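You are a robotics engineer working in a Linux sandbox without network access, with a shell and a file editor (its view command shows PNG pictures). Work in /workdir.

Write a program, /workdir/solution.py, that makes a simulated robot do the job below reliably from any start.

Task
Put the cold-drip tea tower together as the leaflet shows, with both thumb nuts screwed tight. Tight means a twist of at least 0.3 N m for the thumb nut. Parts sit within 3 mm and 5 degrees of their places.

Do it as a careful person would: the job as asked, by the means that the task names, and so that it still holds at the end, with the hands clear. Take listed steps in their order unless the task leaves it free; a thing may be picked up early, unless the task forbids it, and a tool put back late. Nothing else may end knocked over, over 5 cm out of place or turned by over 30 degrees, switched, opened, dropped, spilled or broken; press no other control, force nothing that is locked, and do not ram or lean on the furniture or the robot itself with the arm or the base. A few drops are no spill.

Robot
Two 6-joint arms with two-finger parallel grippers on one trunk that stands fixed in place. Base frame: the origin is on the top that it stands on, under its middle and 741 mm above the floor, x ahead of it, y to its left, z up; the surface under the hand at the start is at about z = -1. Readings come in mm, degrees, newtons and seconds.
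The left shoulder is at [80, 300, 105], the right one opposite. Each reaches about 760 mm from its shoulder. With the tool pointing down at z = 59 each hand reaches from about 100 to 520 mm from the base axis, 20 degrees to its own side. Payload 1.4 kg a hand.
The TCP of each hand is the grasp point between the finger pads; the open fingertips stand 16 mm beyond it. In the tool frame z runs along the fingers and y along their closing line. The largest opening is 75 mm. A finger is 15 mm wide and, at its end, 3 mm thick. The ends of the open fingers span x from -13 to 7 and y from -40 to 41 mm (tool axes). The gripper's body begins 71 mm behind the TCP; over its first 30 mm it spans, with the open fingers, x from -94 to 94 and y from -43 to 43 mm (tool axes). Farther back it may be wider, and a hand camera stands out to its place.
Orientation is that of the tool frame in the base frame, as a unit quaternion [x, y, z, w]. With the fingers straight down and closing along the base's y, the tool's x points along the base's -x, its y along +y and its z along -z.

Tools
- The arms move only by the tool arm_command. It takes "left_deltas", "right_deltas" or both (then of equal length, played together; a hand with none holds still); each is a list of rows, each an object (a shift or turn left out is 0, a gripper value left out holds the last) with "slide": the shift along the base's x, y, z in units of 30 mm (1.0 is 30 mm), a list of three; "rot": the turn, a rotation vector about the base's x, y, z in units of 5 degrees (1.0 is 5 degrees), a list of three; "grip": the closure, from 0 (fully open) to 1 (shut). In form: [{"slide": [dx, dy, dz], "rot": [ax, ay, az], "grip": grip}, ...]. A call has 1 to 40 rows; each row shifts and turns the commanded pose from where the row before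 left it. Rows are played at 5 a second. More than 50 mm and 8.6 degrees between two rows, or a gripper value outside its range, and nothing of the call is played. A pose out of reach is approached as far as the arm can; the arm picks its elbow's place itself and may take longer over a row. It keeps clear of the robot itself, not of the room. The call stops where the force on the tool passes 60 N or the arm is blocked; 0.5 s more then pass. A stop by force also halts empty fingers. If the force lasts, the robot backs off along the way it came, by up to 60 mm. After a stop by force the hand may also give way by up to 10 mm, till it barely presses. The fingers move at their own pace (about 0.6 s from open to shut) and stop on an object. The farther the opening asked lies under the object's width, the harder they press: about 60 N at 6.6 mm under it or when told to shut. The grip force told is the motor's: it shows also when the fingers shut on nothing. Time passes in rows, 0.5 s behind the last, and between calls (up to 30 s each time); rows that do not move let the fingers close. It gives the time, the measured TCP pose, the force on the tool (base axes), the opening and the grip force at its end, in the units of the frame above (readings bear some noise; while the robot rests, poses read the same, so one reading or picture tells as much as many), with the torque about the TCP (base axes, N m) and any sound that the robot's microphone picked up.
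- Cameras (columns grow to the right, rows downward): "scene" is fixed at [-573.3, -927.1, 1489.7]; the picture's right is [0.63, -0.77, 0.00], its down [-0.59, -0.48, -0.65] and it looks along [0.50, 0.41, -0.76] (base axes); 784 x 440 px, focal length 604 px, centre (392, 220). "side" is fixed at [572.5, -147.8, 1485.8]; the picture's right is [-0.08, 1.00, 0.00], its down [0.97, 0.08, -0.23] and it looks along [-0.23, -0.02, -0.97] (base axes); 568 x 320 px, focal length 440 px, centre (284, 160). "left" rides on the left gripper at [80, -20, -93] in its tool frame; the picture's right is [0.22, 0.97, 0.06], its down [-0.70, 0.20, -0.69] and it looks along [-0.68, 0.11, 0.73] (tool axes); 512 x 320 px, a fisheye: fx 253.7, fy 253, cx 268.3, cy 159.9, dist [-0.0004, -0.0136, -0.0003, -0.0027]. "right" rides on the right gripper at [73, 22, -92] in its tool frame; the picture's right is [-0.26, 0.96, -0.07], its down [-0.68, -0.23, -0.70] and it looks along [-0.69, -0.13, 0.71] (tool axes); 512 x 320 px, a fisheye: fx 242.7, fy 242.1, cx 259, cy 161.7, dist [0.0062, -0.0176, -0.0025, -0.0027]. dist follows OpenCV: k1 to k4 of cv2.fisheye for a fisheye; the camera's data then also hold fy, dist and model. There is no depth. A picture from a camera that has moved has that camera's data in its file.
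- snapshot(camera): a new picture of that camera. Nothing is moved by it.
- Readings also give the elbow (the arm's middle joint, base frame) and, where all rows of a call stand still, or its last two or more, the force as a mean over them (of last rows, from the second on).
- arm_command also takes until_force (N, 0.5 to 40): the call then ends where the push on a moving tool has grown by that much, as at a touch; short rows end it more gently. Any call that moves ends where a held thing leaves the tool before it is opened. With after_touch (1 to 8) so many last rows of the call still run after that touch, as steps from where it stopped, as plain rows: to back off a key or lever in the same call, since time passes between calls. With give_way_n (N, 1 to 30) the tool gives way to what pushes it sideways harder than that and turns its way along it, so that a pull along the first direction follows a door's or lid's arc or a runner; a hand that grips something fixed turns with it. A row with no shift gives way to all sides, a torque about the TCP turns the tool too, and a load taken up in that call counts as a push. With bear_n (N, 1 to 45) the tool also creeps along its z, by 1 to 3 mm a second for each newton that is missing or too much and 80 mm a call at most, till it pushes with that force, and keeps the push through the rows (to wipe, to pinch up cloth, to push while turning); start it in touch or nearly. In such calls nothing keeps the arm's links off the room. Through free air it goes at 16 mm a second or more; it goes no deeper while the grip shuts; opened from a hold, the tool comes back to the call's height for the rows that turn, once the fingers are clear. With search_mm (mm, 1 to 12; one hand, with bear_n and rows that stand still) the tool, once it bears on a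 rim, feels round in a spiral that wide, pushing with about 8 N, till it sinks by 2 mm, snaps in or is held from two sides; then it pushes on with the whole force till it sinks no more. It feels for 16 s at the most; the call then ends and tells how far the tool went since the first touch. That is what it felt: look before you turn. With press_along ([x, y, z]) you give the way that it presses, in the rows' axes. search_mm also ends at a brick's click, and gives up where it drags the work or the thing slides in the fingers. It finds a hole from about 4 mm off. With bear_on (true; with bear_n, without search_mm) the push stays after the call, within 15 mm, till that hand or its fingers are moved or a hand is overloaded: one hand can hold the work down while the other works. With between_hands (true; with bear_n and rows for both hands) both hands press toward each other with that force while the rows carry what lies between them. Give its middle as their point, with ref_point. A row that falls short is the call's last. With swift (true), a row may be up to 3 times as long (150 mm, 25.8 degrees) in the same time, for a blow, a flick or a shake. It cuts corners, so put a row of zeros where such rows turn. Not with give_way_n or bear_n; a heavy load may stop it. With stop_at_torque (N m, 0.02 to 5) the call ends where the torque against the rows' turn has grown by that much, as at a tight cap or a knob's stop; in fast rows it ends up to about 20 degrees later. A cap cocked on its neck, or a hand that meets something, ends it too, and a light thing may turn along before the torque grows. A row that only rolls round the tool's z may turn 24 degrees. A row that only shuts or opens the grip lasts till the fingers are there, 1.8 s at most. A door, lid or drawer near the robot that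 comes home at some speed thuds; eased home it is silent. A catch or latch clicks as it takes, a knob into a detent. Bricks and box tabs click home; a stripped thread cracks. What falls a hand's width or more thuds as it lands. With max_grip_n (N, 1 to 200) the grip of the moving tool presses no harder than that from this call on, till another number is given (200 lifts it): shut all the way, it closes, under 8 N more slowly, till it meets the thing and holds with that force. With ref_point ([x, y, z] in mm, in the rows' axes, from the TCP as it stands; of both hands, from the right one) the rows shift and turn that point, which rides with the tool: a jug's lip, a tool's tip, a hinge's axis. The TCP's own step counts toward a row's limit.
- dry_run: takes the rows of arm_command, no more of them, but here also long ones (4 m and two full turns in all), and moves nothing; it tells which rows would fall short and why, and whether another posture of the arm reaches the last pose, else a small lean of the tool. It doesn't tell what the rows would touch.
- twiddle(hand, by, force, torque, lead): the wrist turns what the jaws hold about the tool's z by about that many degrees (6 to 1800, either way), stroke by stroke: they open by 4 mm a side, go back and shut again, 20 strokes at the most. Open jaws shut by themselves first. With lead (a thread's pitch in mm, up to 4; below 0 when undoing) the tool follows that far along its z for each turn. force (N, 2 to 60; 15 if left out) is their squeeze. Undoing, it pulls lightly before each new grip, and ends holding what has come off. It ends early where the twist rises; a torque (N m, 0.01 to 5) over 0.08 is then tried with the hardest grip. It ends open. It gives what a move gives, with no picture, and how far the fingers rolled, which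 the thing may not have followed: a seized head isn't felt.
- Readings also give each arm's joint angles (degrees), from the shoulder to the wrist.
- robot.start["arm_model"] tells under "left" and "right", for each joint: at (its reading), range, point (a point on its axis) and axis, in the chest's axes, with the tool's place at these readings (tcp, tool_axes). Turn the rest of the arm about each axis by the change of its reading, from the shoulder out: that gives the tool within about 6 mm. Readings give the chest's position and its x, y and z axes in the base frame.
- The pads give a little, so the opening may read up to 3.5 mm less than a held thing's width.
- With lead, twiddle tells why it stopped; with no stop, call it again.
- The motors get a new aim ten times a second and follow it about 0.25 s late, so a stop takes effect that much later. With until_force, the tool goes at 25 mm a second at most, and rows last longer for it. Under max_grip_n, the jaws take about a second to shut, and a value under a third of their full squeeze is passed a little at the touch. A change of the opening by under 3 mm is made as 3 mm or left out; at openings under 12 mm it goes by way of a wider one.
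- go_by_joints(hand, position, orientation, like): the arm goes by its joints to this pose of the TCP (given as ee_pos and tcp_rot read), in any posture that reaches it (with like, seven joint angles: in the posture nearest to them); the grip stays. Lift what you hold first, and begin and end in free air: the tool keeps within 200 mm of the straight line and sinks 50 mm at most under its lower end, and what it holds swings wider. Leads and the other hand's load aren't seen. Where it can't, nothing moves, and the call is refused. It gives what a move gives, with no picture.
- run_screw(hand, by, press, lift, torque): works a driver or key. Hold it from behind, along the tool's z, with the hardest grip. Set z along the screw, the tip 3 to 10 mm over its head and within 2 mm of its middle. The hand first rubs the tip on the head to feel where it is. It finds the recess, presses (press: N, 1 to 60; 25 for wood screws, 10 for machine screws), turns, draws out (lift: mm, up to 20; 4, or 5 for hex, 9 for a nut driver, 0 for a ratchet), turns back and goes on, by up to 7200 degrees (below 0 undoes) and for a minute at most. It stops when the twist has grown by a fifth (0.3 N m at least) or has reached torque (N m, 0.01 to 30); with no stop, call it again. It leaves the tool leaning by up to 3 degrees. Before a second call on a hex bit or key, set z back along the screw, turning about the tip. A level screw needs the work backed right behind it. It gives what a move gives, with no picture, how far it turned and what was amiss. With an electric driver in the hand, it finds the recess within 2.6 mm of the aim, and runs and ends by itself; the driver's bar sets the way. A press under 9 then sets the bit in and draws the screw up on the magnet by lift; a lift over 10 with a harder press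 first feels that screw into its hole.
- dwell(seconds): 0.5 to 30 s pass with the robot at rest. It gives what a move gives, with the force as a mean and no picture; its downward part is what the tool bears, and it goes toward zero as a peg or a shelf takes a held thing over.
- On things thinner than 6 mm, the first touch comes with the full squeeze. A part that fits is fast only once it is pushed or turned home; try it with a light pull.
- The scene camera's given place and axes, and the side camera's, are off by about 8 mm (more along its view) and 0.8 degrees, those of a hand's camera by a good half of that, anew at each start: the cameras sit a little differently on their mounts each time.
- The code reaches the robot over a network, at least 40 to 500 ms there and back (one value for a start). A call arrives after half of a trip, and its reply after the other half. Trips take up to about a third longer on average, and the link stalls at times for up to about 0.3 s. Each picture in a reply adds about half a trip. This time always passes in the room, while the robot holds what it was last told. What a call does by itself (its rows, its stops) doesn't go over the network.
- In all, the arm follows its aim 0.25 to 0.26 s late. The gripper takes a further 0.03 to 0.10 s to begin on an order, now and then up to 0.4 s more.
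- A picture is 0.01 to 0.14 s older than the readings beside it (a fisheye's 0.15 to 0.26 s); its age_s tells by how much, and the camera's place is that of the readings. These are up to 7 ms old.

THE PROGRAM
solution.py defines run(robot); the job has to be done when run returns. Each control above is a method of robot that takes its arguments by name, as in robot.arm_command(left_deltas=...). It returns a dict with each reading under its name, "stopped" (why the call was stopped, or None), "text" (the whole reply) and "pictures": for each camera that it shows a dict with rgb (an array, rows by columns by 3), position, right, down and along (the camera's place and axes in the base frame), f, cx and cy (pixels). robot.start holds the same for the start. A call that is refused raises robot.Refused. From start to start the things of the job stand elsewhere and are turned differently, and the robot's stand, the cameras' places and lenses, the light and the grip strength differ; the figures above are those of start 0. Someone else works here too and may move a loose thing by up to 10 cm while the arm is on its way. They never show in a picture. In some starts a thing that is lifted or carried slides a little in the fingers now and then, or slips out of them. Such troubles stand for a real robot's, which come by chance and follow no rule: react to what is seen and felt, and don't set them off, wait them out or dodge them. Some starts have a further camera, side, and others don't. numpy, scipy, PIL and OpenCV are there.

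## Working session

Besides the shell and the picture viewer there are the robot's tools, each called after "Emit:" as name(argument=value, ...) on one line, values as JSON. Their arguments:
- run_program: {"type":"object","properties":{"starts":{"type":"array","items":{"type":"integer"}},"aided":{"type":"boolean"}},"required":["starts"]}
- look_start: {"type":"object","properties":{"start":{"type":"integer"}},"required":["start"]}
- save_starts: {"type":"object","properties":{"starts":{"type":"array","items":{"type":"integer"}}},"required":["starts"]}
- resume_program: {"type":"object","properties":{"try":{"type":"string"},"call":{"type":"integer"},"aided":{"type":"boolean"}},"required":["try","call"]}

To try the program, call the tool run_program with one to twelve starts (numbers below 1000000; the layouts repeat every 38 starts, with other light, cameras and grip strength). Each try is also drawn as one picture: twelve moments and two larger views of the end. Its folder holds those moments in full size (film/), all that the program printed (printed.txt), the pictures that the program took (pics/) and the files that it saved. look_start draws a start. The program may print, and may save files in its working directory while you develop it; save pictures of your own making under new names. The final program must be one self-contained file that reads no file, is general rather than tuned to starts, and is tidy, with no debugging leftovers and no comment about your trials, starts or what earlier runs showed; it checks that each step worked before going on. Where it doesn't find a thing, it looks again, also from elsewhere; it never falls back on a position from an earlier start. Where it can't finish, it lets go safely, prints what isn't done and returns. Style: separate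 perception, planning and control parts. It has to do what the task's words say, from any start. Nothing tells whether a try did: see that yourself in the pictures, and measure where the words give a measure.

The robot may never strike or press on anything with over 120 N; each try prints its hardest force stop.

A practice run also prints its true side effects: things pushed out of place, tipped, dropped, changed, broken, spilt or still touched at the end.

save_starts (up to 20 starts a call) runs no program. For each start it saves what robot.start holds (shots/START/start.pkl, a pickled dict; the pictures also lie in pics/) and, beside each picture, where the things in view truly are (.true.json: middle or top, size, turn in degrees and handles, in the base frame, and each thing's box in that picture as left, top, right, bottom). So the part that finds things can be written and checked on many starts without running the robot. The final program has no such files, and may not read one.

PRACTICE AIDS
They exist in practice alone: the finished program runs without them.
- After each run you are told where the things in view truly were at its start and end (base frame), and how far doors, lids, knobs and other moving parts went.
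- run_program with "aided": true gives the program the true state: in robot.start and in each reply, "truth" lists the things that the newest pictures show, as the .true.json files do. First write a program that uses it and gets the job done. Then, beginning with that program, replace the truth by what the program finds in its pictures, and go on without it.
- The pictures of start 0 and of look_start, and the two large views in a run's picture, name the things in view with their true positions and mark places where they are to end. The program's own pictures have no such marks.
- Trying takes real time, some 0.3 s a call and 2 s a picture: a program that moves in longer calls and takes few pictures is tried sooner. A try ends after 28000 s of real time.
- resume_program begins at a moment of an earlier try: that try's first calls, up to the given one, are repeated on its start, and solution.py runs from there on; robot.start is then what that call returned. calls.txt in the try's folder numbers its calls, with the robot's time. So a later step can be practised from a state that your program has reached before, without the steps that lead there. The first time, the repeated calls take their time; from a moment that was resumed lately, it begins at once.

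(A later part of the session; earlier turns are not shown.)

```bash
cd /workdir; cat src/c_kit.py src/d_pictures.py
```

```text
# =============================================================================
# Models of the kit (nominal size; one common scale is measured at each run)
# =============================================================================

WOOD, BRASS, STEEL, MARBLE, GLASS, RING, RUBBER, CREASE = range(8)
SPACING, WIRE = 2.0, 2.4


def arc(radius, start=0.0, end=360.0, centre=(0, 0)):
    """Rows of x, y and outward normal along an arc; a radius below 0 makes a hole."""
    count = max(int(abs(radius) * (end - start) * DEG / SPACING), int((end - start) / 18))
    angle = (start + (np.arange(count) + 0.5) / count * (end - start)) * DEG
    out = np.c_[np.cos(angle), np.sin(angle)]
    return np.c_[centre + abs(radius) * out, np.sign(radius) * out]


def line(start, end):
    """Rows of x, y and outward normal along a side that runs anticlockwise."""
    start, end = np.array(start, float), np.array(end, float)
    count = max(2, int(norm(end - start) / SPACING))
    along = unit(end - start)
    return np.c_[start + np.outer((np.arange(count) + 0.5) / count, end - start),
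                 np.tile([along[1], -along[0]], (count, 1))]


def mirrored(*quarter):
    quarter = np.concatenate(quarter)
    return np.concatenate([quarter * [x, y, x, y] for x in (1, -1) for y in (1, -1)])


def box_faces(low, high):
    """Half spaces (normal, offset) of a box."""
    return np.c_[np.r_[np.eye(3), -np.eye(3)], np.r_[high, np.negative(low)]]


class Shape:
    """The edges that a part shows in pictures and the solids with which it hides others.

    The origin is the middle of the part's foot and z is up.
    """

    def __init__(self, radius, height):
        self.radius, self.height = radius, height
        self.edges = np.zeros((0, 14))  # point, tangent, two face normals, stuff, sharp
        self.flanks = np.zeros((0, 7))  # centre, radius, slope (r, z), stuff
        self.drums, self.blocks = [], []
        self.tubes, self.slabs = [], []

    def tube(self, radius, low, high, bore=-99, x=0):
        self.tubes.append((x, bore, radius, low, high))
        return self

    def slab(self, length, width, low, high):
        self.slabs.append((length, width, low, high))
        return self

    def distance(self, points):
        """How far points are from the tubes and slabs that the part fills."""
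        x, y, z = points.T
        parts = [(corner_distance(np.abs(x) - length, np.abs(y) - width), low, high)
                 for length, width, low, high in self.slabs]
        for centre, bore, radius, low, high in self.tubes:
            out = np.hypot(x - centre, y)
            parts.append((np.maximum(out - radius, bore - out), low, high))
        return np.min([corner_distance(side, np.maximum(low - z, z - high)) for side, low, high in parts], 0)

    def body(self):
        """Spheres that stand in for the part while it is carried."""
        points, chosen = self.edges[:, :3], [0]
        apart = norm(points - points[0])
        while apart.max() > 11:
            chosen.append(apart.argmax())
            apart = np.minimum(apart, norm(points - points[chosen[-1]]))
        cores = [beads((x, 0, low + radius), (x, 0, high - radius), radius, 4)
                 for x, _, radius, low, high in self.tubes if high - low > 1.9 * radius]
        return np.concatenate([np.c_[points[chosen], np.full(len(chosen), 1.0)]] + cores)

    def edge(self, contour, z, below, above, stuff, sharp=True):
        """A level edge between two faces whose normals are given as (outward, up)."""
        one = np.ones((len(contour), 1))
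        out = contour[:, 2:]
        rows = np.c_[contour[:, :2], z * one, -out[:, 1], out[:, 0], 0 * one, out * below[0],
                     below[1] * one, out * above[0], above[1] * one, stuff * one, sharp * one]
        self.edges = np.r_[self.edges, rows]
        return self

    def ring(self, radius, z, stuff=RING):
        return self.edge(arc(radius), z, (0, -1), (0, 1), stuff)

    def plate(self, contour, low, high, stuff):
        self.edge(contour, low, (0, -1), (1, 0), stuff)
        return self.edge(contour, high, (1, 0), (0, 1), stuff)

    def mouth(self, radius, z, facing=1, centre=(0, 0)):
        return self.edge(arc(-radius, centre=centre), z, (0, facing), (0, facing), CREASE)

    def flank(self, start, end, stuff, centre=(0, 0)):
        """The side of a cone between two profile points (radius, z)."""
        radius, z = line(start, end).T[:2]
        slope = unit(np.subtract(end, start))
        self.flanks = np.r_[self.flanks, [(*centre, h, r, *slope, stuff) for r, h in zip(radius, z)]]
        return self

    def lathe(self, profile, stuff, sharp=(), centre=(0, 0)):
        """An opaque turned body; sharp lists the profile points that show as creases."""
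        profile = np.array(profile, float)
        normals = unit(np.diff(profile, axis=0))[:, ::-1] * [1, -1]
        for i, (radius, z) in enumerate(profile[1:-1], 1):
            self.edge(arc(radius, centre=centre), z, normals[i - 1], normals[i], stuff, i in sharp)
        for start, end in zip(profile, profile[1:]):
            if end[1] > start[1] and min(start[0], end[0]) > 0:
                self.flank(start, end, stuff, centre)
                self.drums.append((*centre, min(start[0], end[0]), start[1], end[1]))
        return self

    def outline(self, eye):
        """Points, tangents, outward normals and stuffs of the edges turned to the eye."""
        e = self.edges
        sight = unit(eye - e[:, :3])
        a, b = (sight * e[:, 6:9]).sum(1), (sight * e[:, 9:12]).sum(1)
        border, crease = a * b < 0, (a > 0) & (b > 0) & (e[:, 13] > 0)
        level = np.c_[e[:, :6], np.abs(b)[:, None] * e[:, 6:9] + np.abs(a)[:, None] * e[:, 9:12],
                      np.where(border, e[:, 12], CREASE)]
        f = np.r_[self.flanks, self.flanks]
        sight = eye - f[:, :3]
        cosine = (f[:, 3] + f[:, 4] / f[:, 5] * sight[:, 2]) / (norm(sight[:, :2]) + 1e-9)
        angle = (np.arctan2(sight[:, 1], sight[:, 0])
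                 + np.repeat([1, -1], len(self.flanks)) * np.arccos(np.clip(cosine, -1, 1)))
        out = np.c_[np.cos(angle), np.sin(angle), 0 * angle]
        sides = np.c_[f[:, :3] + f[:, 3:4] * out, f[:, 4:5] * out + f[:, 5:6] * EZ,
                      f[:, 5:6] * out - f[:, 4:5] * EZ, f[:, 6]]
        rows = np.r_[level, sides][np.r_[border | crease, np.abs(cosine) < 0.95]]
        return rows[:, :3], rows[:, 3:6], rows[:, 6:9], rows[:, 9].astype(int)

    def hides(self, eye, points, swell):
        """Which points lie behind this part when its solids are swollen by that much."""
        rays = points - eye
        hidden = np.zeros(len(points), bool)
        for faces in self.blocks:
            enter, leave = ray_span(eye, rays, faces + [0, 0, 0, swell])
            hidden |= enter < leave
        for x, y, radius, low, high in self.drums:
            slab = np.array([[0, 0, 1, high + swell], [0, 0, -1, swell - low]])
            enter, leave = ray_span(eye, rays, slab)
            offset, square = eye[:2] - (x, y), norm(rays[:, :2]) ** 2 + 1e-9
            middle = -(rays[:, :2] @ offset) / square
            half = np.sqrt(np.maximum(middle ** 2 - (offset @ offset - (radius + swell) ** 2) / square, 0))
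            hidden |= np.maximum(enter, middle - half) < np.minimum(leave, middle + half)
        return hidden


def ray_span(eye, rays, faces):
    """The shares of each ray at which it enters and leaves a convex body."""
    rate = rays @ faces[:, :3].T + 1e-9
    share = (faces[:, 3] - faces[:, :3] @ eye) / rate
    return np.where(rate < 0, share, 0).max(1).clip(0), np.where(rate > 0, share, 1).min(1).clip(None, 1)


ROD_X, ROD_RADIUS, ROD_TOP = 75.0, 4.0, 238.0
SLAB_TOP, RECESS_FLOOR, POST_TOP = 22.0, 16.0, 118.0
SHELF_THICKNESS, SLEEVE_LENGTH, BEAKER_FOOT = 12.0, 82.0, 16.0


def base_shape():
    shape = Shape(120, ROD_TOP)
    slab = mirrored(line((104.8, 0), (104.8, 50.8)), arc(9, 0, 90, (95.8, 50.8)),
                    line((95.8, 59.8), (0, 59.8)))
    shape.plate(slab, -0.2, SLAB_TOP - 0.15, MARBLE).mouth(30.2, SLAB_TOP - 0.2)
    shape.blocks += [box_faces((-105, -52, 0), (105, 52, SLAB_TOP)),
                     box_faces((-97, -60, 0), (97, 60, SLAB_TOP))]
    post = [(12, SLAB_TOP), (9, SLAB_TOP), (9, POST_TOP), (0, POST_TOP)]
    rod = [(ROD_RADIUS, POST_TOP), (ROD_RADIUS, ROD_TOP - 1.5), (2.8, ROD_TOP), (0, ROD_TOP)]
    for centre in ((-ROD_X, 0), (ROD_X, 0)):
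        shape.lathe(post, BRASS, (1,), centre).lathe(rod, STEEL, (), centre)
        shape.tube(9, 0, POST_TOP, x=centre[0]).tube(ROD_RADIUS, 0, ROD_TOP, x=centre[0])
    return shape.slab(105, 60, 0, SLAB_TOP)


def shelf_shape():
    top = SHELF_THICKNESS - 0.1
    shape = Shape(93, SHELF_THICKNESS)
    shape.plate(mirrored(line((91.8, 0), (91.8, 6.8)), arc(10, 0, 90, (81.8, 6.8)),
                         line((81.8, 16.8), (34, 16.8)), arc(36.7, 29, 90)), 0, top, WOOD)
    for radius, x in ((4.8, -ROD_X), (16.9, 0), (4.8, ROD_X)):
        shape.mouth(radius, top, 1, (x, 0)).mouth(radius, 0.1, -1, (x, 0))
    shape.blocks += [box_faces((-92, -8, 0), (92, 8, top)), box_faces((-83, -17, 0), (83, 17, top))]
    shape.drums += [(x, y, 10, 0, top) for x in (-81.8, 81.8) for y in (-6.8, 6.8)]
    shape.drums.append((0, 0, 36.7, 0, top))
    for x in (-82, -68, -54, -40, 40, 54, 68, 82):
        shape.tube(17 if abs(x) > 80 else 18, 0, top, x=x)
    return shape.tube(36.7, 0, top, bore=17)


def beaker_shape(radius, height):
    foot = [(0, 0), (14.4, 0), (15.9, 3), (15.8, BEAKER_FOOT), (0, BEAKER_FOOT)]
    shape = Shape(radius, height).lathe(foot, BRASS, (3,))
    shape.ring(radius - 0.3, BEAKER_FOOT + 2.7).ring(radius - 1.1, height + 0.1)
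    shape.tube(radius, 0, BEAKER_FOOT + 3).tube(radius, BEAKER_FOOT, height + 1, bore=radius - 2.5)
    return shape.flank((radius, BEAKER_FOOT + 6), (radius, height - 4), GLASS)


def carafe_shape():
    shape = Shape(28.5, 88).ring(20.2, 88.1).ring(27.9, 1.7, GLASS)
    shape.tube(28.5, 0, 57).tube(24, 57, 64).tube(20.5, 64, 89)
    return shape.flank((28.5, 5), (28.5, 48), GLASS).flank((28, 52), (18.7, 70), GLASS)


def press_shape():
    shape = Shape(20.3, 66).lathe([(0, 0), (19.2, 0), (20.2, 1.2), (20.2, 5.3), (0, 5.3)], STEEL, (3,))
    shape.lathe([(2.5, 5.3), (2.5, 50)], STEEL).tube(20.2, 0, 5.3).tube(2.5, 0, 50).tube(7, 50, 66)
    return shape.lathe([(0, 50), (7, 50), (7, 64.7), (5.5, 66.1), (0, 66.1)], WOOD)


def lid_shape():
    shape = Shape(29, 31).lathe([(0, 0), (23, 0), (25, 7)], WOOD).tube(29, 0, 15).tube(8, 15, 31)
    shape.lathe([(0, 7), (29, 7), (29, 15), (0, 15)], WOOD, (2,))
    return shape.lathe([(10, 15), (8, 15), (8, 30), (7, 31), (0, 31)], BRASS, (1,))


def sleeve_shape():
    top = SLEEVE_LENGTH
    shape = Shape(9, top).lathe([(0, 0), (9, 0), (9, top), (0, top)], BRASS)
    return shape.mouth(4.5, top).mouth(4.5, 0, -1).tube(9, 0, top)


def nut_shape():
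    shape = Shape(14, 23).lathe([(0, 0), (8.9, 0), (8.9, 5)], BRASS).tube(14, 0, 23)
    shape.lathe([(0, 5), (13.8, 5), (13.8, 16), (0, 16)], BRASS, (2,))
    return shape.lathe([(11.3, 16), (9, 20.3), (4.7, 22.3), (0, 23)], BRASS)


def board_shape():
    outline = mirrored(line((59.8, 0), (59.8, 24.7)), line((59.8, 24.7), (0, 24.7)))
    shape = Shape(65, 28).plate(outline, -0.2, 9.7, WOOD)
    shape.blocks.append(box_faces((-60, -25, 0), (60, 25, 10)))
    return shape.slab(60, 25, 0, 10).slab(55, 5, 0, 28)


SHAPES = {"base": base_shape(), "shelf": shelf_shape(), "board": board_shape(),
          "carafe": carafe_shape(), "short beaker": beaker_shape(25, 66),
          "tall beaker": beaker_shape(29, 94), "press": press_shape(), "lid": lid_shape(),
          "sleeve": sleeve_shape(), "nut": nut_shape()}


# =============================================================================
# Perception: pictures and their edges
# =============================================================================

def sample(image, pixels):
    """Bilinear values of an image at pixels (..., 2)."""
    flat = np.asarray(pixels, np.float32).reshape(-1, 2)
    grid = np.r_[flat, np.zeros((256 - len(flat) % 256, 2), np.float32)].reshape(-1, 256, 2)
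    values = cv2.remap(image, grid, None, cv2.INTER_LINEAR, borderMode=cv2.BORDER_REPLICATE)
    return values.reshape(grid.size // 2, -1)[:len(flat)].reshape(np.shape(pixels)[:-1] + image.shape[2:])


def blur(image, sigma):
    return cv2.GaussianBlur(image, (0, 0), sigma)


class Lens:
    """The fisheye lens of a hand camera."""

    def __init__(self, picture):
        self.focal = np.array([picture["f"], picture["fy"]])
        self.centre = np.array([picture["cx"], picture["cy"]]) - 0.5
        self.dist = np.array(picture["dist"], float)
        self.size = np.array(picture["rgb"].shape[1::-1])

    def bend(self, angle):
        s, k = np.minimum(angle, 1.3) ** 2, self.dist
        return angle * (1 + s * (k[0] + s * (k[1] + s * (k[2] + s * k[3]))))

    def project(self, points):
        side = norm(points[..., :2]) + 1e-9
        stretch = self.bend(np.arctan2(side, points[..., 2])) / side
        return self.centre + self.focal * points[..., :2] * stretch[..., None]

    def rays(self, pixels):
        flat = (pixels - self.centre) / self.focal
        angles = np.linspace(0, 1.6, 400)
        angle = np.interp(norm(flat), self.bend(angles), angles)[..., None]
        return np.concatenate([unit(flat) * np.sin(angle), np.cos(angle)], -1)

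    def shows(self, pixels, margin=4):
        inside = ((pixels >= margin) & (pixels <= self.size - 1 - margin)).all(-1)
        return inside & (norm((pixels - self.centre) / self.focal) < 1.02 - margin / 250)


class Picture:
    """A picture as lightness, redness and yellowness, with ways to find edges in it."""

    GAMMA = 2.2
    MIX = np.array([[0.35, 0.45, 0.2], [1.8, -1.8, 0], [0.55, 0.55, -1.1]], np.float32)

    def __init__(self, rgb):
        self.rgb = rgb
        self.light = blur((rgb / np.float32(255)) ** self.GAMMA, 0.6)
        self.colour = self.colour_of(self.light)
        smooth = blur(self.colour, 0.7)
        dx, dy = (cv2.Sobel(smooth, -1, i, 1 - i, scale=1 / 8) for i in (1, 0))
        xx, yy, xy = (dx * dx).sum(2), (dy * dy).sum(2), (dx * dy).sum(2)
        self.grain = max(float(np.sqrt(np.percentile((xx + yy)[:, 60:-60], 35))), 0.003)
        self.lines = np.dstack([xx - yy, 2 * xy]) / (xx + yy + (2.5 * self.grain + 0.012) ** 2)[..., None]
        self.smoothed = {}

    def smooth_lines(self, width):
        """The field of edge directions (as doubled angles), blurred over some pixels."""
        if width not in self.smoothed:
            self.smoothed[width] = blur(self.lines, width)
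        return self.smoothed[width]

    def colour_of(self, light):
        return np.log(light ** (1 / self.GAMMA) + 0.16) @ self.MIX.T

    def find_edges(self, pixels, normals, widths, reach):
        """Offsets along the normals to the likeliest edges nearby, and how clear these are.

        An edge with a width is a wire, which shows as two opposite steps.  Edges are
        chosen by their colour contrast and placed in linear light, where blur does
        not shift them.
        """
        steps = np.arange(-np.ceil(reach) - 3, np.ceil(reach) + 3.1, 0.5)
        across, wire = normals[:, None, ::-1] * [1, -1], widths[:, None] > 0
        half = wire * np.maximum(widths[:, None] / 2, 1)
        spots = pixels[:, None] + np.array([steps - half, steps + half])[..., None] * normals[:, None]
        light = sum(sample(self.light, spots + k * across) for k in (-1.3, 0, 1.3)) / 3

        def response(profiles):
            first, second = (profiles[:, :, 4:] - profiles[:, :, :-4]) / 4
            second = np.where(wire[..., None], -second, second)
            return first + second, first - second

        steps, rows = steps[2:-2], np.arange(len(pixels))[:, None]
        change, lopsided = response(self.colour_of(light))
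        golden = wire * 0.25 * (change[..., 1] + change[..., 2])
        strength = np.maximum(norm(change) - 0.6 * norm(lopsided) + golden, 0)
        merit = (np.sqrt(strength) * np.exp(-0.7 * (steps / reach) ** 2)
                 * (strength == ndimage.maximum_filter1d(strength, 3)))
        best = merit[:, 3:-3].argmax(1)[:, None] + 3
        height = (strength * (merit > 0))[rows, best][:, 0]
        wanted = change[rows, best] @ self.MIX / (light.mean(0)[rows, best + 2] + 0.005)
        signal = (response(light)[0] * wanted).sum(2)
        best = best + signal[rows, best + np.arange(-2, 3)].argmax(1)[:, None] - 2
        left, middle, right = signal[rows, best + np.arange(-1, 2)].T
        fine = 0.25 * (left - right) / np.minimum(left - 2 * middle + right, -1e-9)
        clear = height ** 3 / (height ** 3 + (2.5 * self.grain + 0.006) ** 3)
        return steps[best[:, 0]] + np.clip(fine, -0.3, 0.3), clear * np.where(np.abs(fine) < 0.3, 1, 0.3)
```

```bash
cd /workdir; cat src/e_belief.py src/f_tracking.py
```

```text
# =============================================================================
# Perception: one joint estimate of the arms' errors and the parts' poses
# =============================================================================

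TABLE = "table"


class Part:
    """A part of the kit.  It rides on its carrier: the table, a hand or the base."""

    def __init__(self, kind, slot):
        self.kind, self.shape, self.slot = kind, SHAPES[kind], slot
        self.carrier, self.local = TABLE, pose()


def on_table(shift, yaw=0.0):
    """The spread of a pose that can only slide and spin."""
    return np.array([shift, shift, 0.05, 0.02 * DEG, 0.02 * DEG, yaw])


class Belief:
    """A Gaussian over the errors of both arms, the kit's scale, the table's height and the parts."""

    ARMS = {"left": slice(0, 30), "right": slice(30, 60)}
    SCALE, LEVEL = 60, 61

    def __init__(self, start):
        self.models = {hand: ArmModel(hand, start) for hand in HANDS}
        self.state = np.r_[ArmModel.USUAL, ArmModel.USUAL, 1.0, -3.0]
        self.covariance = np.diag(np.r_[ArmModel.SPREAD, ArmModel.SPREAD, 0.05, 7.0] ** 2)
        self.parts = []

    def variant(self, state, covariance=None):
        """This belief with another state; a stack of states gives stacks of poses."""
        other = copy.copy(self)
        other.state = state
        other.covariance = self.covariance if covariance is None else covariance
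        return other

    def adopt(self, other):
        self.state, self.covariance = other.state, other.covariance

    @property
    def scale(self):
        return self.state[..., self.SCALE]

    @property
    def level(self):
        return self.state[..., self.LEVEL]

    def errors(self, hand):
        return self.state[..., self.ARMS[hand]]

    def links(self, hand, q):
        return self.models[hand].true_frames(q, self.errors(hand))

    def tool(self, hand, q):
        return self.links(hand, q)[-1]

    def mount(self, hand):
        return self.models[hand].mount(self.errors(hand))

    def joints_for(self, hand, tool):
        return self.models[hand].joints_for(tool, self.errors(hand))

    def local(self, part):
        return nudged(part.local, self.state[..., part.slot])

    def carrier_frame(self, carrier, joints):
        if carrier == TABLE:
            return pose(np.multiply.outer(self.level, EZ))
        return self.tool(carrier, joints[carrier]) if carrier in HANDS else self.frame(carrier, joints)

    def frame(self, part, joints=None):
        """A part's pose; one that is in a hand needs the arms' joints."""
        return self.carrier_frame(part.carrier, joints) @ self.local(part)

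    def of_kind(self, kind):
        return [part for part in self.parts if part.kind == kind]

    def add(self, kind, frame, spread):
        part = Part(kind, slice(len(self.state), len(self.state) + 6))
        self.state, self.covariance = np.pad(self.state, (0, 6)), np.pad(self.covariance, (0, 6))
        self.parts.append(part)
        self.put(part, TABLE, frame, spread)
        return part

    def remove(self, part):
        keep = np.delete(np.arange(len(self.state)), part.slot)
        self.state, self.covariance = self.state[keep], self.covariance[np.ix_(keep, keep)]
        self.parts.remove(part)
        for i, other in enumerate(self.parts):
            other.slot = slice(self.LEVEL + 1 + 6 * i, self.LEVEL + 7 + 6 * i)

    def put(self, part, carrier, frame, spread, joints=None):
        """Starts anew with a part's pose."""
        part.carrier, part.local = carrier, inverse(self.carrier_frame(carrier, joints)) @ frame
        self.state[part.slot] = self.covariance[part.slot] = self.covariance[:, part.slot] = 0
        self.loosen(part, spread)

    def loosen(self, part, spread, pivot=None):
        """Allows for a part having shifted, and turned about its foot or a point of its carrier."""
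        root = np.diag(spread)
        if pivot is not None:
            root[:3, 3:] = np.cross(root[3:, 3:], self.local(part)[:3, 3] - pivot).T
        self.covariance[part.slot, part.slot] += root @ root.T

    def arm_moved(self, hand, travel):
        """The error that the arm's model leaves unexplained changes with its posture."""
        drift = np.arange(len(self.state))[self.ARMS[hand]][ArmModel.DRIFT]
        kept = np.exp(-(travel + 20) / 70)
        self.state[drift] *= kept
        self.covariance[drift] *= kept
        self.covariance[:, drift] *= kept
        self.covariance[drift, drift] += (1 - kept ** 2) * ArmModel.SPREAD[ArmModel.DRIFT] ** 2


# =============================================================================
# Perception: fitting the belief to the edges in a picture
# =============================================================================

FINGERS = "fingers"
Edges = collections.namedtuple("Edges", "points tangents outward stuffs")


class Match(collections.namedtuple("Match", "share length")):
    """Which share of a thing's edges was found, and how many pixels of them were in view."""

    @property
    def seen(self):
        return self.length > 25 and self.share > 0.4

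    @property
    def missed(self):
        return self.length > 50 and self.share < 0.35


def polyline(corners):
    """Evenly spaced points on a line of corners, with their tangents."""
    rows = []
    for a, b in zip(corners, corners[1:]):
        count = max(int(norm(b - a) / SPACING), 1)
        rows += [(*(a + (i + 0.5) / count * (b - a)), *unit(b - a)) for i in range(count)]
    return np.split(np.array(rows), 2, axis=1)


def past_the_hand(lens, mount, gap, points):
    """Which points, given in the camera's frame, are in the picture and not behind fingers or palm."""
    mask = np.ones(lens.size[::-1], np.uint8)
    finger = polyline(np.r_[FINGER_OUTLINE, [[1, 28, -76], [-94, 3, -62], [-94, 3, -50]], FINGER_OUTLINE[:1]])[0]
    side = max(gap / 2 + 28, 46)
    palm = polyline(np.array([[3, -side, -62], [3, side, -62], [3, side, -160], [3, -side, -160],
                              [3, -side, -62]]))[0]
    for outline in np.split(both_fingers(finger, gap), 2) + [palm]:
        cv2.fillPoly(mask, [np.int32(lens.project(apply(inverse(mount), outline)).round())], 0)
    mask = cv2.erode(mask, cv2.getStructuringElement(cv2.MORPH_ELLIPSE, (7, 7)))
    pixels = lens.project(points)
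    return lens.shows(pixels) & (sample(mask, pixels) > 0)


class View:
    """A hand camera's picture together with the arms' joints and openings at that moment."""

    def __init__(self, hand, shot, joints, gaps):
        self.hand, self.joints, self.gaps = hand, joints, gaps
        self.lens, self.picture = Lens(shot), Picture(shot["rgb"])
        self.matches = {}

    def match(self, thing):
        return self.matches.get(thing, Match(0, 0))

    def camera(self, belief):
        return belief.tool(self.hand, self.joints[self.hand]) @ belief.mount(self.hand)

    def poses(self, belief, things):
        """The poses of things in the camera's frame, each with its scale."""
        back, tool = inverse(self.camera(belief)), inverse(belief.mount(self.hand))

        def relative(thing):
            if thing == FINGERS:
                return tool, 1 + 0 * belief.scale
            if thing.carrier == self.hand:
                return tool @ belief.local(thing), belief.scale
            return back @ belief.frame(thing, self.joints), belief.scale

        return {thing: relative(thing) for thing in things}

    def unblocked(self, belief, points):
        """Which points, given in the camera's frame, are in view and not behind the robot."""
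        other = other_hand(self.hand)
        links = belief.links(other, self.joints[other])
        spheres = np.r_[TRUNK_BODY, arm_body(belief.links(self.hand, self.joints[self.hand]))[:13],
                        arm_body(links), moved(links[-1], hand_body(self.gaps[other], belief.mount(other)))]
        spheres = moved(inverse(self.camera(belief)), spheres) + [0, 0, 0, 2]
        free = past_the_hand(self.lens, belief.mount(self.hand), self.gaps[self.hand], points)
        along = unit(points[free]) @ spheres[:, :3].T
        crossed = (norm(spheres[:, :3]) ** 2 - along ** 2 < spheres[:, 3] ** 2) & (along > 0)
        free[free] = ~(crossed & (along < norm(points[free])[:, None] + spheres[:, 3] / 2)).any(1)
        return free

    def finger_edges(self):
        points, tangents = polyline(FINGER_OUTLINE[:-1])
        points, tangents = both_fingers(points, self.gaps[self.hand]), both_fingers(tangents, 0)
        return Edges(points, tangents, 0 * tangents, np.full(len(points), RUBBER))

    def edges(self, belief, things):
        """The edges of these things that should show in the picture."""
        if things == [FINGERS]:
            return {FINGERS: self.finger_edges()}
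        poses = self.poses(belief, belief.parts)
        backs = {part: inverse(frame) / scale for part, (frame, scale) in poses.items()}
        outlines = [Edges(*part.shape.outline(backs[part][:3, 3])) for part in things]
        owner = np.repeat(np.arange(len(things)), [len(edges.points) for edges in outlines])
        points = np.concatenate([apply(poses[part][0], edges.points * belief.scale)
                                 for part, edges in zip(things, outlines)])
        shown = self.unblocked(belief, points)
        for part, back in backs.items():
            own = owner == (things.index(part) if part in things else -1)
            for chosen, swell in ((shown & own, -0.4), (shown & ~own, 0.5)):
                if chosen.any():
                    shown[chosen] = ~part.shape.hides(back[:3, 3], apply(back, points[chosen]), swell)
        return {part: Edges(*(column[shown[owner == i]] for column in edges))
                for i, (part, edges) in enumerate(zip(things, outlines)) if shown[owner == i].sum() > 5}


class Trace:
    """A thing's edges in a picture, and how they move with its pose and scale."""

    def __init__(self, lens, frame, scale, edges):
        arms = edges.points @ frame[:3, :3].T
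        points = frame[:3, 3] + scale * arms
        self.stuffs, self.pixels = edges.stuffs, lens.project(points)
        rate = (lens.project(points[:, None] + 0.01 * np.eye(3)) - self.pixels[:, None]).swapaxes(1, 2) * 100
        self.rates = np.concatenate([rate, np.cross(scale * arms[:, None], rate), rate @ arms[..., None]], 2)
        along = (rate @ (edges.tangents @ frame[:3, :3].T)[..., None])[..., 0]
        self.normals = unit(along)[:, ::-1] * [1, -1]
        out = (rate @ (edges.outward @ frame[:3, :3].T)[..., None])[..., 0]
        self.normals *= np.where((self.normals * out).sum(1) < 0, -1, 1)[:, None]
        self.weights = np.minimum(norm(along), 1.5) * np.where(self.stuffs == GLASS, 0.25, 1)
        self.across = (self.normals[..., None] * self.rates).sum(1)
        self.widths = WIRE * norm(self.across[:, :3]) * (self.stuffs == RING)
        x, y = self.normals.T
        self.lines = np.c_[x * x - y * y, 2 * x * y]

    def measure(self, picture, reach):
        self.offsets, clear = picture.find_edges(self.pixels, self.normals, self.widths, reach)
        lines = sample(picture.smooth_lines(1), self.pixels + self.offsets[:, None] * self.normals)
        self.clear = clear * np.clip(2 * (unit(lines) * self.lines).sum(1) - 0.4, 0, 1)
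        return self

    def match(self):
        found = self.weights * self.clear * (np.abs(self.offsets) < 1.2)
        return Match(found.sum() / self.weights.sum(), SPACING * self.weights.sum())

    def evidence(self, step, reach):
        """Normal equations for pose and scale, allowing for a common shift and swell of the edges."""
        weights = self.weights * self.clear / (1 + ((self.offsets - self.across @ step) * 3 / reach) ** 2)
        rows = np.c_[self.across, self.offsets, self.normals, self.stuffs != CREASE]
        square = rows.T @ (rows * weights[:, None])
        bias = square[8:, 8:] + np.diag(np.array([0.12, 0.12, 0.2]) ** -2)
        square = square[:8, :8] - square[:8, 8:] @ np.linalg.solve(bias, square[8:, :8])
        return square[:7, :7], square[:7, 7]


def pose_rates(view, belief, things):
    """How each thing's pose in the camera's frame, and its scale, change with the state."""
    tiny = 1e-6
    many = belief.variant(belief.state + tiny * np.eye(len(belief.state) + 1)[:, 1:])
    rates = {}
    for thing, (frames, scales) in view.poses(many, things).items():
        spin = frames[1:, :3, :3] @ frames[0, :3, :3].T
        rates[thing] = np.c_[frames[1:, :3, 3] - frames[0, :3, 3], spin[:, [2, 0, 1], [1, 2, 0]],
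                             scales[1:] - scales[0]].T / tiny
    return rates


def traces_of(view, belief, edges):
    return {thing: Trace(view.lens, *placed, edges[thing])
            for thing, placed in view.poses(belief, edges).items()}


def coarse_search(view, belief, edges, rng):
    """The belief's variant that lays the edges best on the picture's lines, by random search."""
    traces, rates = traces_of(view, belief, edges), pose_rates(view, belief, edges)
    pixels, lines, weights = (np.concatenate([getattr(trace, name) for trace in traces.values()])
                              for name in ("pixels", "lines", "weights"))
    chosen = np.searchsorted(np.cumsum(weights), (np.arange(200) + 0.5) / 200 * weights.sum())
    pixels, lines = pixels[chosen], lines[chosen].astype(np.float32)
    motion = np.concatenate([traces[thing].rates @ rates[thing] for thing in traces])[chosen].reshape(400, -1)
    power, modes = np.linalg.eigh(motion @ belief.covariance @ motion.T)
    wide = power > 200 * 0.7 ** 2
    if power[-1] < 200 * 1.2 ** 2:
        return belief
    root, modes = np.sqrt(power[wide]), modes[:, wide]
    sweep, best = root / np.sqrt(200), np.zeros((1, len(root)))
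    radius, count = 1.2 * sweep[-1], int(np.clip(200 * sweep[-1], 500, 4000))
    while radius > 0.5:
        tries = best[rng.integers(len(best), size=count)]
        tries = np.r_[best, tries + rng.normal(size=tries.shape) * np.minimum(radius / sweep, 1.2)]
        spots = pixels + ((tries * root) @ modes.T).reshape(-1, 200, 2)
        width = int(np.clip(round(radius * 0.7), 1, 4))
        agree = (sample(view.picture.smooth_lines(width), spots) * lines).sum(2)
        merit = (agree * view.lens.shows(spots, 1)).mean(1) * (0.6 + 0.4 * width) - 0.004 * norm(tries) ** 2
        best, radius, count = tries[np.argsort(-merit)[:25]], radius * 0.65, max(count * 2 // 3, 500)
    return belief.variant(belief.state + belief.covariance @ motion.T @ modes @ (best[0] / root))


def refine(view, prior, guess, things):
    """Iterated Kalman update from a nearby guess; gives the new belief and each thing's match."""
    edges = view.edges(guess, things)
    if not edges:
        return prior, {}
    size = len(prior.state)
    for reach in (4, 2.6, 1.7):
        traces = {thing: trace.measure(view.picture, reach)
                  for thing, trace in traces_of(view, guess, edges).items()}
        rates, state = pose_rates(view, guess, edges), guess.state
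        for _ in range(3):
            square, pull = np.zeros((size, size)), np.zeros(size)
            for thing, rate in rates.items():
                own_square, own_pull = traces[thing].evidence(rate @ (state - guess.state), reach)
                square, pull = square + rate.T @ own_square @ rate, pull + rate.T @ own_pull
            covariance = np.linalg.solve(np.eye(size) + prior.covariance @ square, prior.covariance)
            state = prior.state + covariance @ (pull + square @ (guess.state - prior.state))
        guess = prior.variant(state, (covariance + covariance.T) / 2)
    return guess, {thing: trace.measure(view.picture, 2).match()
                   for thing, trace in traces_of(view, guess, edges).items()}


class Tracker:
    """Keeps the belief in step with the pictures."""

    def __init__(self, belief):
        self.belief, self.rng = belief, np.random.default_rng(0)

    def fit(self, view, things):
        """Fits things together, and learns from those that are seen."""
        edges = view.edges(self.belief, things) if things else {}
        if not edges:
            return
        guess = coarse_search(view, self.belief, edges, self.rng)
        guess, matches = refine(view, self.belief, guess, things)
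        view.matches.update(matches)
        seen = [thing for thing, match in matches.items() if match.seen]
        if seen and len(seen) < len(matches):
            guess, matches = refine(view, self.belief, guess, seen)
            view.matches.update(matches)
        if seen:
            self.belief.adopt(guess)

    def update(self, view, unsure=()):
        """Fits the settled parts first, then each held or unsure part on its own."""
        single = [part for part in self.belief.parts if part.carrier in HANDS or part in unsure]
        self.fit(view, [part for part in self.belief.parts if part not in single])
        for part in single:
            self.fit(view, [part])
```

```bash
cd /workdir; cat src/h_terrain.py src/m_paths.py src/n_plans.py src/o_viewpoints.py
```

```text
# =============================================================================
# Perception: where the table is bare
# =============================================================================

def grid(low, high, step):
    """Points (x, y, 0) in rows along x."""
    x, y = np.meshgrid(*(np.arange(a, b + step / 2, step) for a, b in zip(low, high)))
    return np.dstack([x, y, 0 * x])


class Terrain:
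    """The room as a height map: whatever is not known to be bare table may be a tall thing."""

    CELL, TALLEST, SLOPE = 8.0, 295.0, 2.2
    CELLS = grid((-80, -1000), (960, 1000), CELL)

    def __init__(self, bare=False, wall=260.0):
        feet = np.min([norm(self.CELLS - Kinematics(hand).foot) for hand in HANDS], 0)
        bare = bare | (self.CELLS[..., 0] < 20) | (feet < 115) | (norm(self.CELLS) < 80)
        inside, outside = (ndimage.distance_transform_edt(mask) for mask in (~bare, bare))
        self.side, self.wall = np.float32(self.CELL * (outside - inside)), wall

    def beside(self, points):
        """The level distance from points to the end of the bare table."""
        return sample(self.side, (points - self.CELLS[0, 0])[..., :2] / self.CELL)

    def distance(self, points):
        side, z = self.beside(points), points[:, 2]
        return np.max([side, (z - self.wall + self.SLOPE * side) / np.hypot(1, self.SLOPE), z - self.TALLEST], 0)


# =============================================================================
# Planning: obstacles and paths
# =============================================================================

class Workspace:
    """What one arm has to keep clear of: table, room, parts, trunk, other arm and itself."""

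    # For fingertips, fingers, palm with camera, arm, and the hand against its own arm.
    NEEDED = np.array([0.5, 1.5, 3.0, 12.0, 10.0])
    WELCOME = np.array([4.0, 6.0, 10.0, 20.0, 15.0])
    FAR = 70.0

    def __init__(self, belief, terrain, hand, joints):
        self.belief, self.terrain, self.hand = belief, terrain, hand
        self.frames = {part: belief.frame(part, joints) for part in belief.parts if part.carrier != hand}
        links = belief.links(other_hand(hand), joints[other_hand(hand)])
        other = np.r_[arm_body(links), moved(links[-1], ROUGH_HAND_BODY)]
        self.spheres = np.r_[TRUNK_BODY, other + [0, 0, 0, 12]]

    def changed(self, part, frame):
        """This workspace with a part elsewhere, or without it."""
        other = copy.copy(self)
        other.frames = {key: at for key, at in {**self.frames, part: frame}.items() if at is not None}
        return other

    def room(self, spheres):
        """The distance from each sphere to the nearest obstacle."""
        points, scale = spheres[..., :3].reshape(-1, 3), self.belief.scale
        best = np.minimum(points[:, 2] - self.belief.level, self.terrain.distance(points))
        for part, frame in self.frames.items():
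            local = (points - frame[:3, 3]) @ frame[:3, :3] / scale
            near = (norm(local[:, :2]) < part.shape.radius + self.FAR) & (local[:, 2] < part.shape.height + self.FAR)
            if near.any():
                best[near] = np.minimum(best[near], scale * part.shape.distance(local[near]))
        best = np.minimum(best, sphere_distance(points, self.spheres))
        return best.reshape(spheres.shape[:-1]) - spheres[..., 3]

    def margins(self, q, gap):
        """For a stack of postures, the room of each piece of the arm beyond what it needs."""
        links, mount = self.belief.links(self.hand, q), self.belief.mount(self.hand)
        spheres = hand_body(gap, mount)
        hand, arm = moved(links[-1], spheres), arm_body(links)
        room = self.room(np.concatenate([hand, arm[:, 2:]], 1))
        group = np.full(room.shape[1], 3)
        group[:len(spheres)] = np.digitize(-spheres[:, 2], [0, 70])
        rough = hand[:, spheres[:, 3] > 9]
        rough = np.concatenate([rough, hand[:, [0, len(FINGER_BODY)]]], 1)
        own = (sphere_distance(rough[..., :3], arm[:, :13]) - rough[..., 3]).min(1)
        return np.stack([room[:, group == i].min(1) for i in range(4)] + [own], 1) - self.NEEDED

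    def strain(self, tools, gap, where=True):
        """How awkward it is to have the tool at these poses; infinite where it cannot be."""
        q, room = self.belief.joints_for(self.hand, tools)
        reached = np.flatnonzero((room > 0.5 * DEG) & where)
        cost = np.full(room.size, np.inf)
        for some in np.array_split(reached, len(reached) // 300 + 1) if len(reached) else []:
            margins = self.margins(q.reshape(-1, 6)[some], gap)
            tight = np.exp(-margins.clip(0) / self.WELCOME).sum(1) + np.exp(-room.ravel()[some] / (5 * DEG))
            cost[some] = np.where(margins.min(1) > 0, tight, np.inf)
        return cost.reshape(room.shape)

    def path(self, start, goal, gap, load=None):
        """A clear joint path; load holds the spheres of a carried part in the tool frame."""
        model = self.belief.models[self.hand]

        def clearance(q):
            room = (self.margins(q, gap) + [0, 0, 0, 0, 20]).min(1)
            if load is not None:
                links = self.belief.links(self.hand, q)
                carried = moved(links[-1], load)
                own = sphere_distance(carried[..., :3], arm_body(links)[:, :13]) - carried[..., 3]
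                room = np.minimum(room, np.minimum(self.room(carried), own).min(1))
            back, spare = model.solve(model.tool(q))
            return np.where(np.abs(back - q).max(1) < 1e-3, np.minimum(room, 22 + 1500 * spare), -99)

        return PathFinder(clearance, start, goal, 22, np.random.default_rng(0)).find()


def sphere_distance(points, spheres):
    """The distance from each point to the nearest of some spheres."""
    centres = spheres[..., :3]
    square = (norm(points)[..., None] ** 2 - 2 * points @ centres.swapaxes(-1, -2)
              + norm(centres)[..., None, :] ** 2)
    return (np.sqrt(np.abs(square)) - spheres[..., None, :, 3]).min(-1)


JOINT_LEVER = np.array([500.0, 500, 400, 260, 200, 130])


def joint_distance(a, b):
    """About how far the hand travels between two postures."""
    return norm((a - b) * JOINT_LEVER)


class PathFinder:
    """Finds a joint path by growing trees from both ends, then shortens it."""

    def __init__(self, clearance, start, goal, margin, rng):
        self.clearance, self.margin, self.rng = clearance, margin, rng
        self.ends = np.array([start, goal])
        self.end_room = clearance(self.ends) - 1.5

    def free(self, a, b):
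        """The clear stretch from a towards b; less room is asked near the path's ends."""
        line = np.linspace(a, b, 2 + int(joint_distance(a, b) / 12))
        away = joint_distance(line[:, None], self.ends)
        needed = np.minimum(self.margin, (self.end_room + 0.1 * np.maximum(away - 15, 0)).min(1))
        blocked = np.flatnonzero(self.clearance(line) < needed)
        return (True, b) if not len(blocked) else (False, line[max(blocked[0] - 2, 0)])

    def grow(self, tree, target):
        nodes = np.array([node for node, _ in tree])
        nearest = int(np.argmin(joint_distance(nodes, target)))
        reached, end = self.free(nodes[nearest], target)
        if not reached and joint_distance(end, nodes[nearest]) < 10:
            return None
        tree.append((end, nearest))
        return reached

    def find(self, tries=600):
        if self.free(*self.ends)[0]:
            return list(self.ends)
        trees = [[(end, -1)] for end in self.ends]
        for attempt in range(tries):
            near, far = trees[attempt % 2], trees[1 - attempt % 2]
            centre = near[self.rng.integers(len(near))][0]
            spread = self.rng.choice([40, 100, 220]) / JOINT_LEVER
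            target = np.clip(self.rng.normal(centre, spread), Kinematics.LOW, Kinematics.HIGH)
            if self.grow(near, target) is not None and self.grow(far, near[-1][0]):
                return self.shorten(self.branch(trees[0])[::-1] + self.branch(trees[1])[1:])
        return None

    @staticmethod
    def branch(tree):
        path, index = [], len(tree) - 1
        while index >= 0:
            node, index = tree[index]
            path.append(node)
        return path

    def shorten(self, path):
        for _ in range(40):
            if len(path) < 3:
                break
            i, j = np.sort(self.rng.choice(len(path) - 1, 2, replace=False))
            s, t = np.clip(self.rng.uniform(-0.3, 1.3, 2), 0, 1)
            a, b = path[i] + s * (path[i + 1] - path[i]), path[j] + t * (path[j + 1] - path[j])
            if self.free(a, b)[0]:
                path = path[:i + 1] + [a] * int(s > 0) + [b] * int(t < 1) + path[j + 1:]
        return path


# =============================================================================
# Planning: the leaflet's steps, grasps and transfers
# =============================================================================

# Where a part's foot ends in the base's frame (x, z), the height at which it meets
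# its guide, and how well it has to be lined up there.
Step = collections.namedtuple("Step", "name kind x z entry tolerance")
LOWER_DECK = POST_TOP + SHELF_THICKNESS
UPPER_DECK = LOWER_DECK + SLEEVE_LENGTH + SHELF_THICKNESS
STEPS = [
    Step("carafe", "carafe", 0, RECESS_FLOOR, SLAB_TOP, 0.8),
    Step("lower shelf", "shelf", 0, POST_TOP, ROD_TOP, 0.7),
    Step("short beaker", "short beaker", 0, LOWER_DECK - BEAKER_FOOT, LOWER_DECK, 0.8),
    Step("leaf press", "press", 0, LOWER_DECK + 3, LOWER_DECK + 51, 1.0),
    Step("first sleeve", "sleeve", -ROD_X, LOWER_DECK, ROD_TOP, 0.6),
    Step("second sleeve", "sleeve", ROD_X, LOWER_DECK, ROD_TOP, 0.6),
    Step("upper shelf", "shelf", 0, UPPER_DECK - SHELF_THICKNESS, ROD_TOP, 0.7),
    Step("first thumb nut", "nut", -ROD_X, ROD_TOP - 7, ROD_TOP, 0.6),
    Step("second thumb nut", "nut", ROD_X, ROD_TOP - 7, ROD_TOP, 0.6),
    Step("tall beaker", "tall beaker", 0, UPPER_DECK - BEAKER_FOOT, UPPER_DECK, 0.8),
    Step("lid", "lid", 0, UPPER_DECK + 71, UPPER_DECK + 79, 0.8)]

# A part's width between the pads, the heights on it that the fingertips may come down to,
# and the squeeze.
Handle = collections.namedtuple("Handle", "width heights squeeze")
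HANDLES = {"carafe": Handle(39, (70,), 30), "shelf": Handle(20, (2,), 200),
           "short beaker": Handle(50, (30, 40), 30), "tall beaker": Handle(58, (36, 50, 64), 30),
           "press": Handle(14, (50,), 200), "lid": Handle(16, (17.5,), 200),
           "sleeve": Handle(18, (24, 38), 200), "nut": Handle(28, (2.5,), 200)}
STAND_OFF, LIFT, HOVER = 55.0, 36.0, 10.0
TILTS = np.arange(-55, 76, 5) * DEG

Transfer = collections.namedtuple("Transfer", "hand grasp release goal cost")


def opening(kind, scale, spare):
    return min(HANDLES[kind].width * scale + (0.7 if kind == "shelf" else 1) * spare, 75)


def hold(point, heading, tilt):
    """The tool pose with the pads over a point and the fingertips at its height."""
    rotation = tool_rotation(heading, tilt)
    tips = (FINGER_OUTLINE[1:5] @ rotation[2]).min()
    return pose(np.subtract(point, np.r_[(rotation @ PAD)[:2], tips]), rotation)


def holds(kind, scale):
    """Tool poses in a part's frame, a cost for each, and the spins that leave the part the same."""
    if kind == "shelf":
        angles = np.array([45, 55, 65, 75, 90, 105, 115, 125, 135]) * DEG
        spots = [((26.8 * scale * np.cos(a), 26.8 * scale * np.sin(a), 2), a + side)
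                 for a in angles for side in (-np.pi / 2, np.pi / 2)]
        spins = np.array([0, np.pi])
    else:
        spots = [((0, 0, height * scale), 0) for height in HANDLES[kind].heights]
        spins = np.arange(0, 360, 7.5) * DEG
    tools = np.array([hold(point, heading, tilt) for point, heading in spots for tilt in TILTS])
    cost = np.tile(0.4 * (TILTS < 0) + 0.3 * (TILTS - 25 * DEG) ** 2, len(spots))
    return tools, cost, upright((0, 0, 0), spins)


def backed(tools, distance):
    return shifted(tools, -distance * tools[..., :3, 2])


def worst_strain(stages, where=True):
    """The greatest strain over stages of (workspace, tool poses, opening)."""
    cost = np.where(where, np.zeros(stages[0][1].shape[:-2]), np.inf)
    for space, tools, gap in stages:
        cost = np.maximum(cost, space.strain(tools, gap, np.isfinite(cost)))
    return cost


def ways_out(tools):
    """Shifts by which open fingers may leave a part: up, along themselves, or level."""
    along = tools[..., :3, 2]
    return [32 * EZ + 0 * along, -45 * along, -40 * unit(along * [1, 1, 0]) + 6 * EZ]


def pick_strain(space, part, tools, where=True):
    scale = space.belief.scale
    stages = [(space, backed(tools, d), opening(part.kind, scale, 20)) for d in (0, 20, STAND_OFF)]
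    stages.append((space.changed(part, None), shifted(tools, LIFT * EZ), opening(part.kind, scale, 0)))
    return worst_strain(stages, where)


def place_strain(space, part, goal, drop, tools, where=True):
    scale = space.belief.scale
    before, after = space.changed(part, None), space.changed(part, goal)
    heights = np.linspace(drop + HOVER, 0, 2 + int(drop / 30))[:-1]
    stages = [(before, shifted(tools, z * EZ), opening(part.kind, scale, 0)) for z in heights]
    gap = opening(part.kind, scale, 14)
    cost = worst_strain(stages + [(after, tools, gap)], where)
    leave = [worst_strain([(after, shifted(tools, share * way), gap) for share in (1, 0.4)], np.isfinite(cost))
             for way in ways_out(tools)]
    return np.maximum(cost, np.min(leave, 0))


def plan_transfer(space, part, goal, drop):
    """The best way for one hand to take a part to a goal that it comes down to from above."""
    tools, liking, spins = holds(part.kind, space.belief.scale)
    grasps, releases = (frame @ spins @ tools[:, None] for frame in (space.frames[part], goal))
    reached = (space.belief.joints_for(space.hand, grasps)[1] > 0).any(1, keepdims=True)
    place = place_strain(space, part, goal, drop, releases, reached)
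    pick = pick_strain(space, part, grasps, np.isfinite(place).any(1, keepdims=True))
    cost = liking + pick.min(1) + place.min(1)
    i = cost.argmin()
    j, k = pick[i].argmin(), place[i].argmin()
    return Transfer(space.hand, grasps[i, j], releases[i, k], goal @ spins[k] @ inverse(spins[j]), cost[i])


def tool_for(part, local, goal, rotation):
    """The tool pose, turned about as given, that brings a held part to a goal."""
    if part.kind == "shelf":
        return goal @ inverse(local)
    axis = np.cross(rotation @ local[:3, 2], goal[:3, 2])
    rotation = turn(unit(axis) * np.arcsin(min(norm(axis), 1))) @ rotation
    return pose(goal[:3, 3] - rotation @ local[:3, 3], rotation)


# =============================================================================
# Planning: where to look from
# =============================================================================

def parked(hand):
    return np.array([50 if hand == "left" else -50, -22, 70, 55, 0, 0]) * DEG


def rising(belief, hand, q):
    """Tool poses that take a hand straight up and, near the top, tip it forward about its camera."""
    tool = belief.tool(hand, q)
    eye, axis = (tool @ belief.mount(hand))[:3, 3], turn_about(EZ, q[0]) @ -EY
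    return np.array([shifted(swung(tool, eye, axis * np.interp(z, [240, 360], [0, 55 * DEG])), (z - eye[2]) * EZ)
                     for z in np.linspace(eye[2], 360, 16)[1:]])


def view_quality(rays):
    """How well a spot on the table shows at the end of a ray from a camera."""
    distance = norm(rays)
    return np.minimum(300 / distance, 1) ** 2 * np.clip(-2 * rays[..., 2] / distance, 0, 1)


def next_viewpoint(space, lens, arm, spots, views, rng):
    """The posture that best shows the spots on the table that the views so far show least."""
    belief, hand = space.belief, space.hand
    q = rng.uniform(np.array([-110, -50, 20, -82, -72, -110]) * DEG,
                    np.array([110, 70, 150, 82, 72, 110]) * DEG, (20000, 6))
    tools = belief.tool(hand, q)
    cameras = tools @ belief.mount(hand)
    eyes = cameras[:, :3, 3]
    usable = (cameras[:, 2, :3] @ unit([0, -0.3, 1]) < -0.6) & (np.abs(eyes - (270, 0, 390)) < (250, 520, 170)).all(1)
    usable = np.flatnonzero(usable & np.isfinite(space.strain(tools, arm.gap, usable)))
    usable = usable[space.margins(q[usable], arm.gap)[:, :3].min(1) > 25]
    q, cameras, eyes = q[usable], cameras[usable], eyes[usable]
    need, fresh = np.ones(len(spots)), np.exp(-joint_distance(q, arm.joints) / 4000)
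    for view in views:
        camera = view.camera(belief)
        need *= 1 - 0.7 * view.unblocked(belief, apply(inverse(camera), spots)) * view_quality(spots - camera[:3, 3])
        fresh *= np.minimum(norm(eyes - camera[:3, 3]) / 110, 1)
    shown = past_the_hand(lens, belief.mount(hand), arm.gap, apply(inverse(cameras), spots))
    gain = fresh * ((shown * view_quality(spots - eyes[:, None])) @ need)
    return q[gain.argmax()], gain.max()
```

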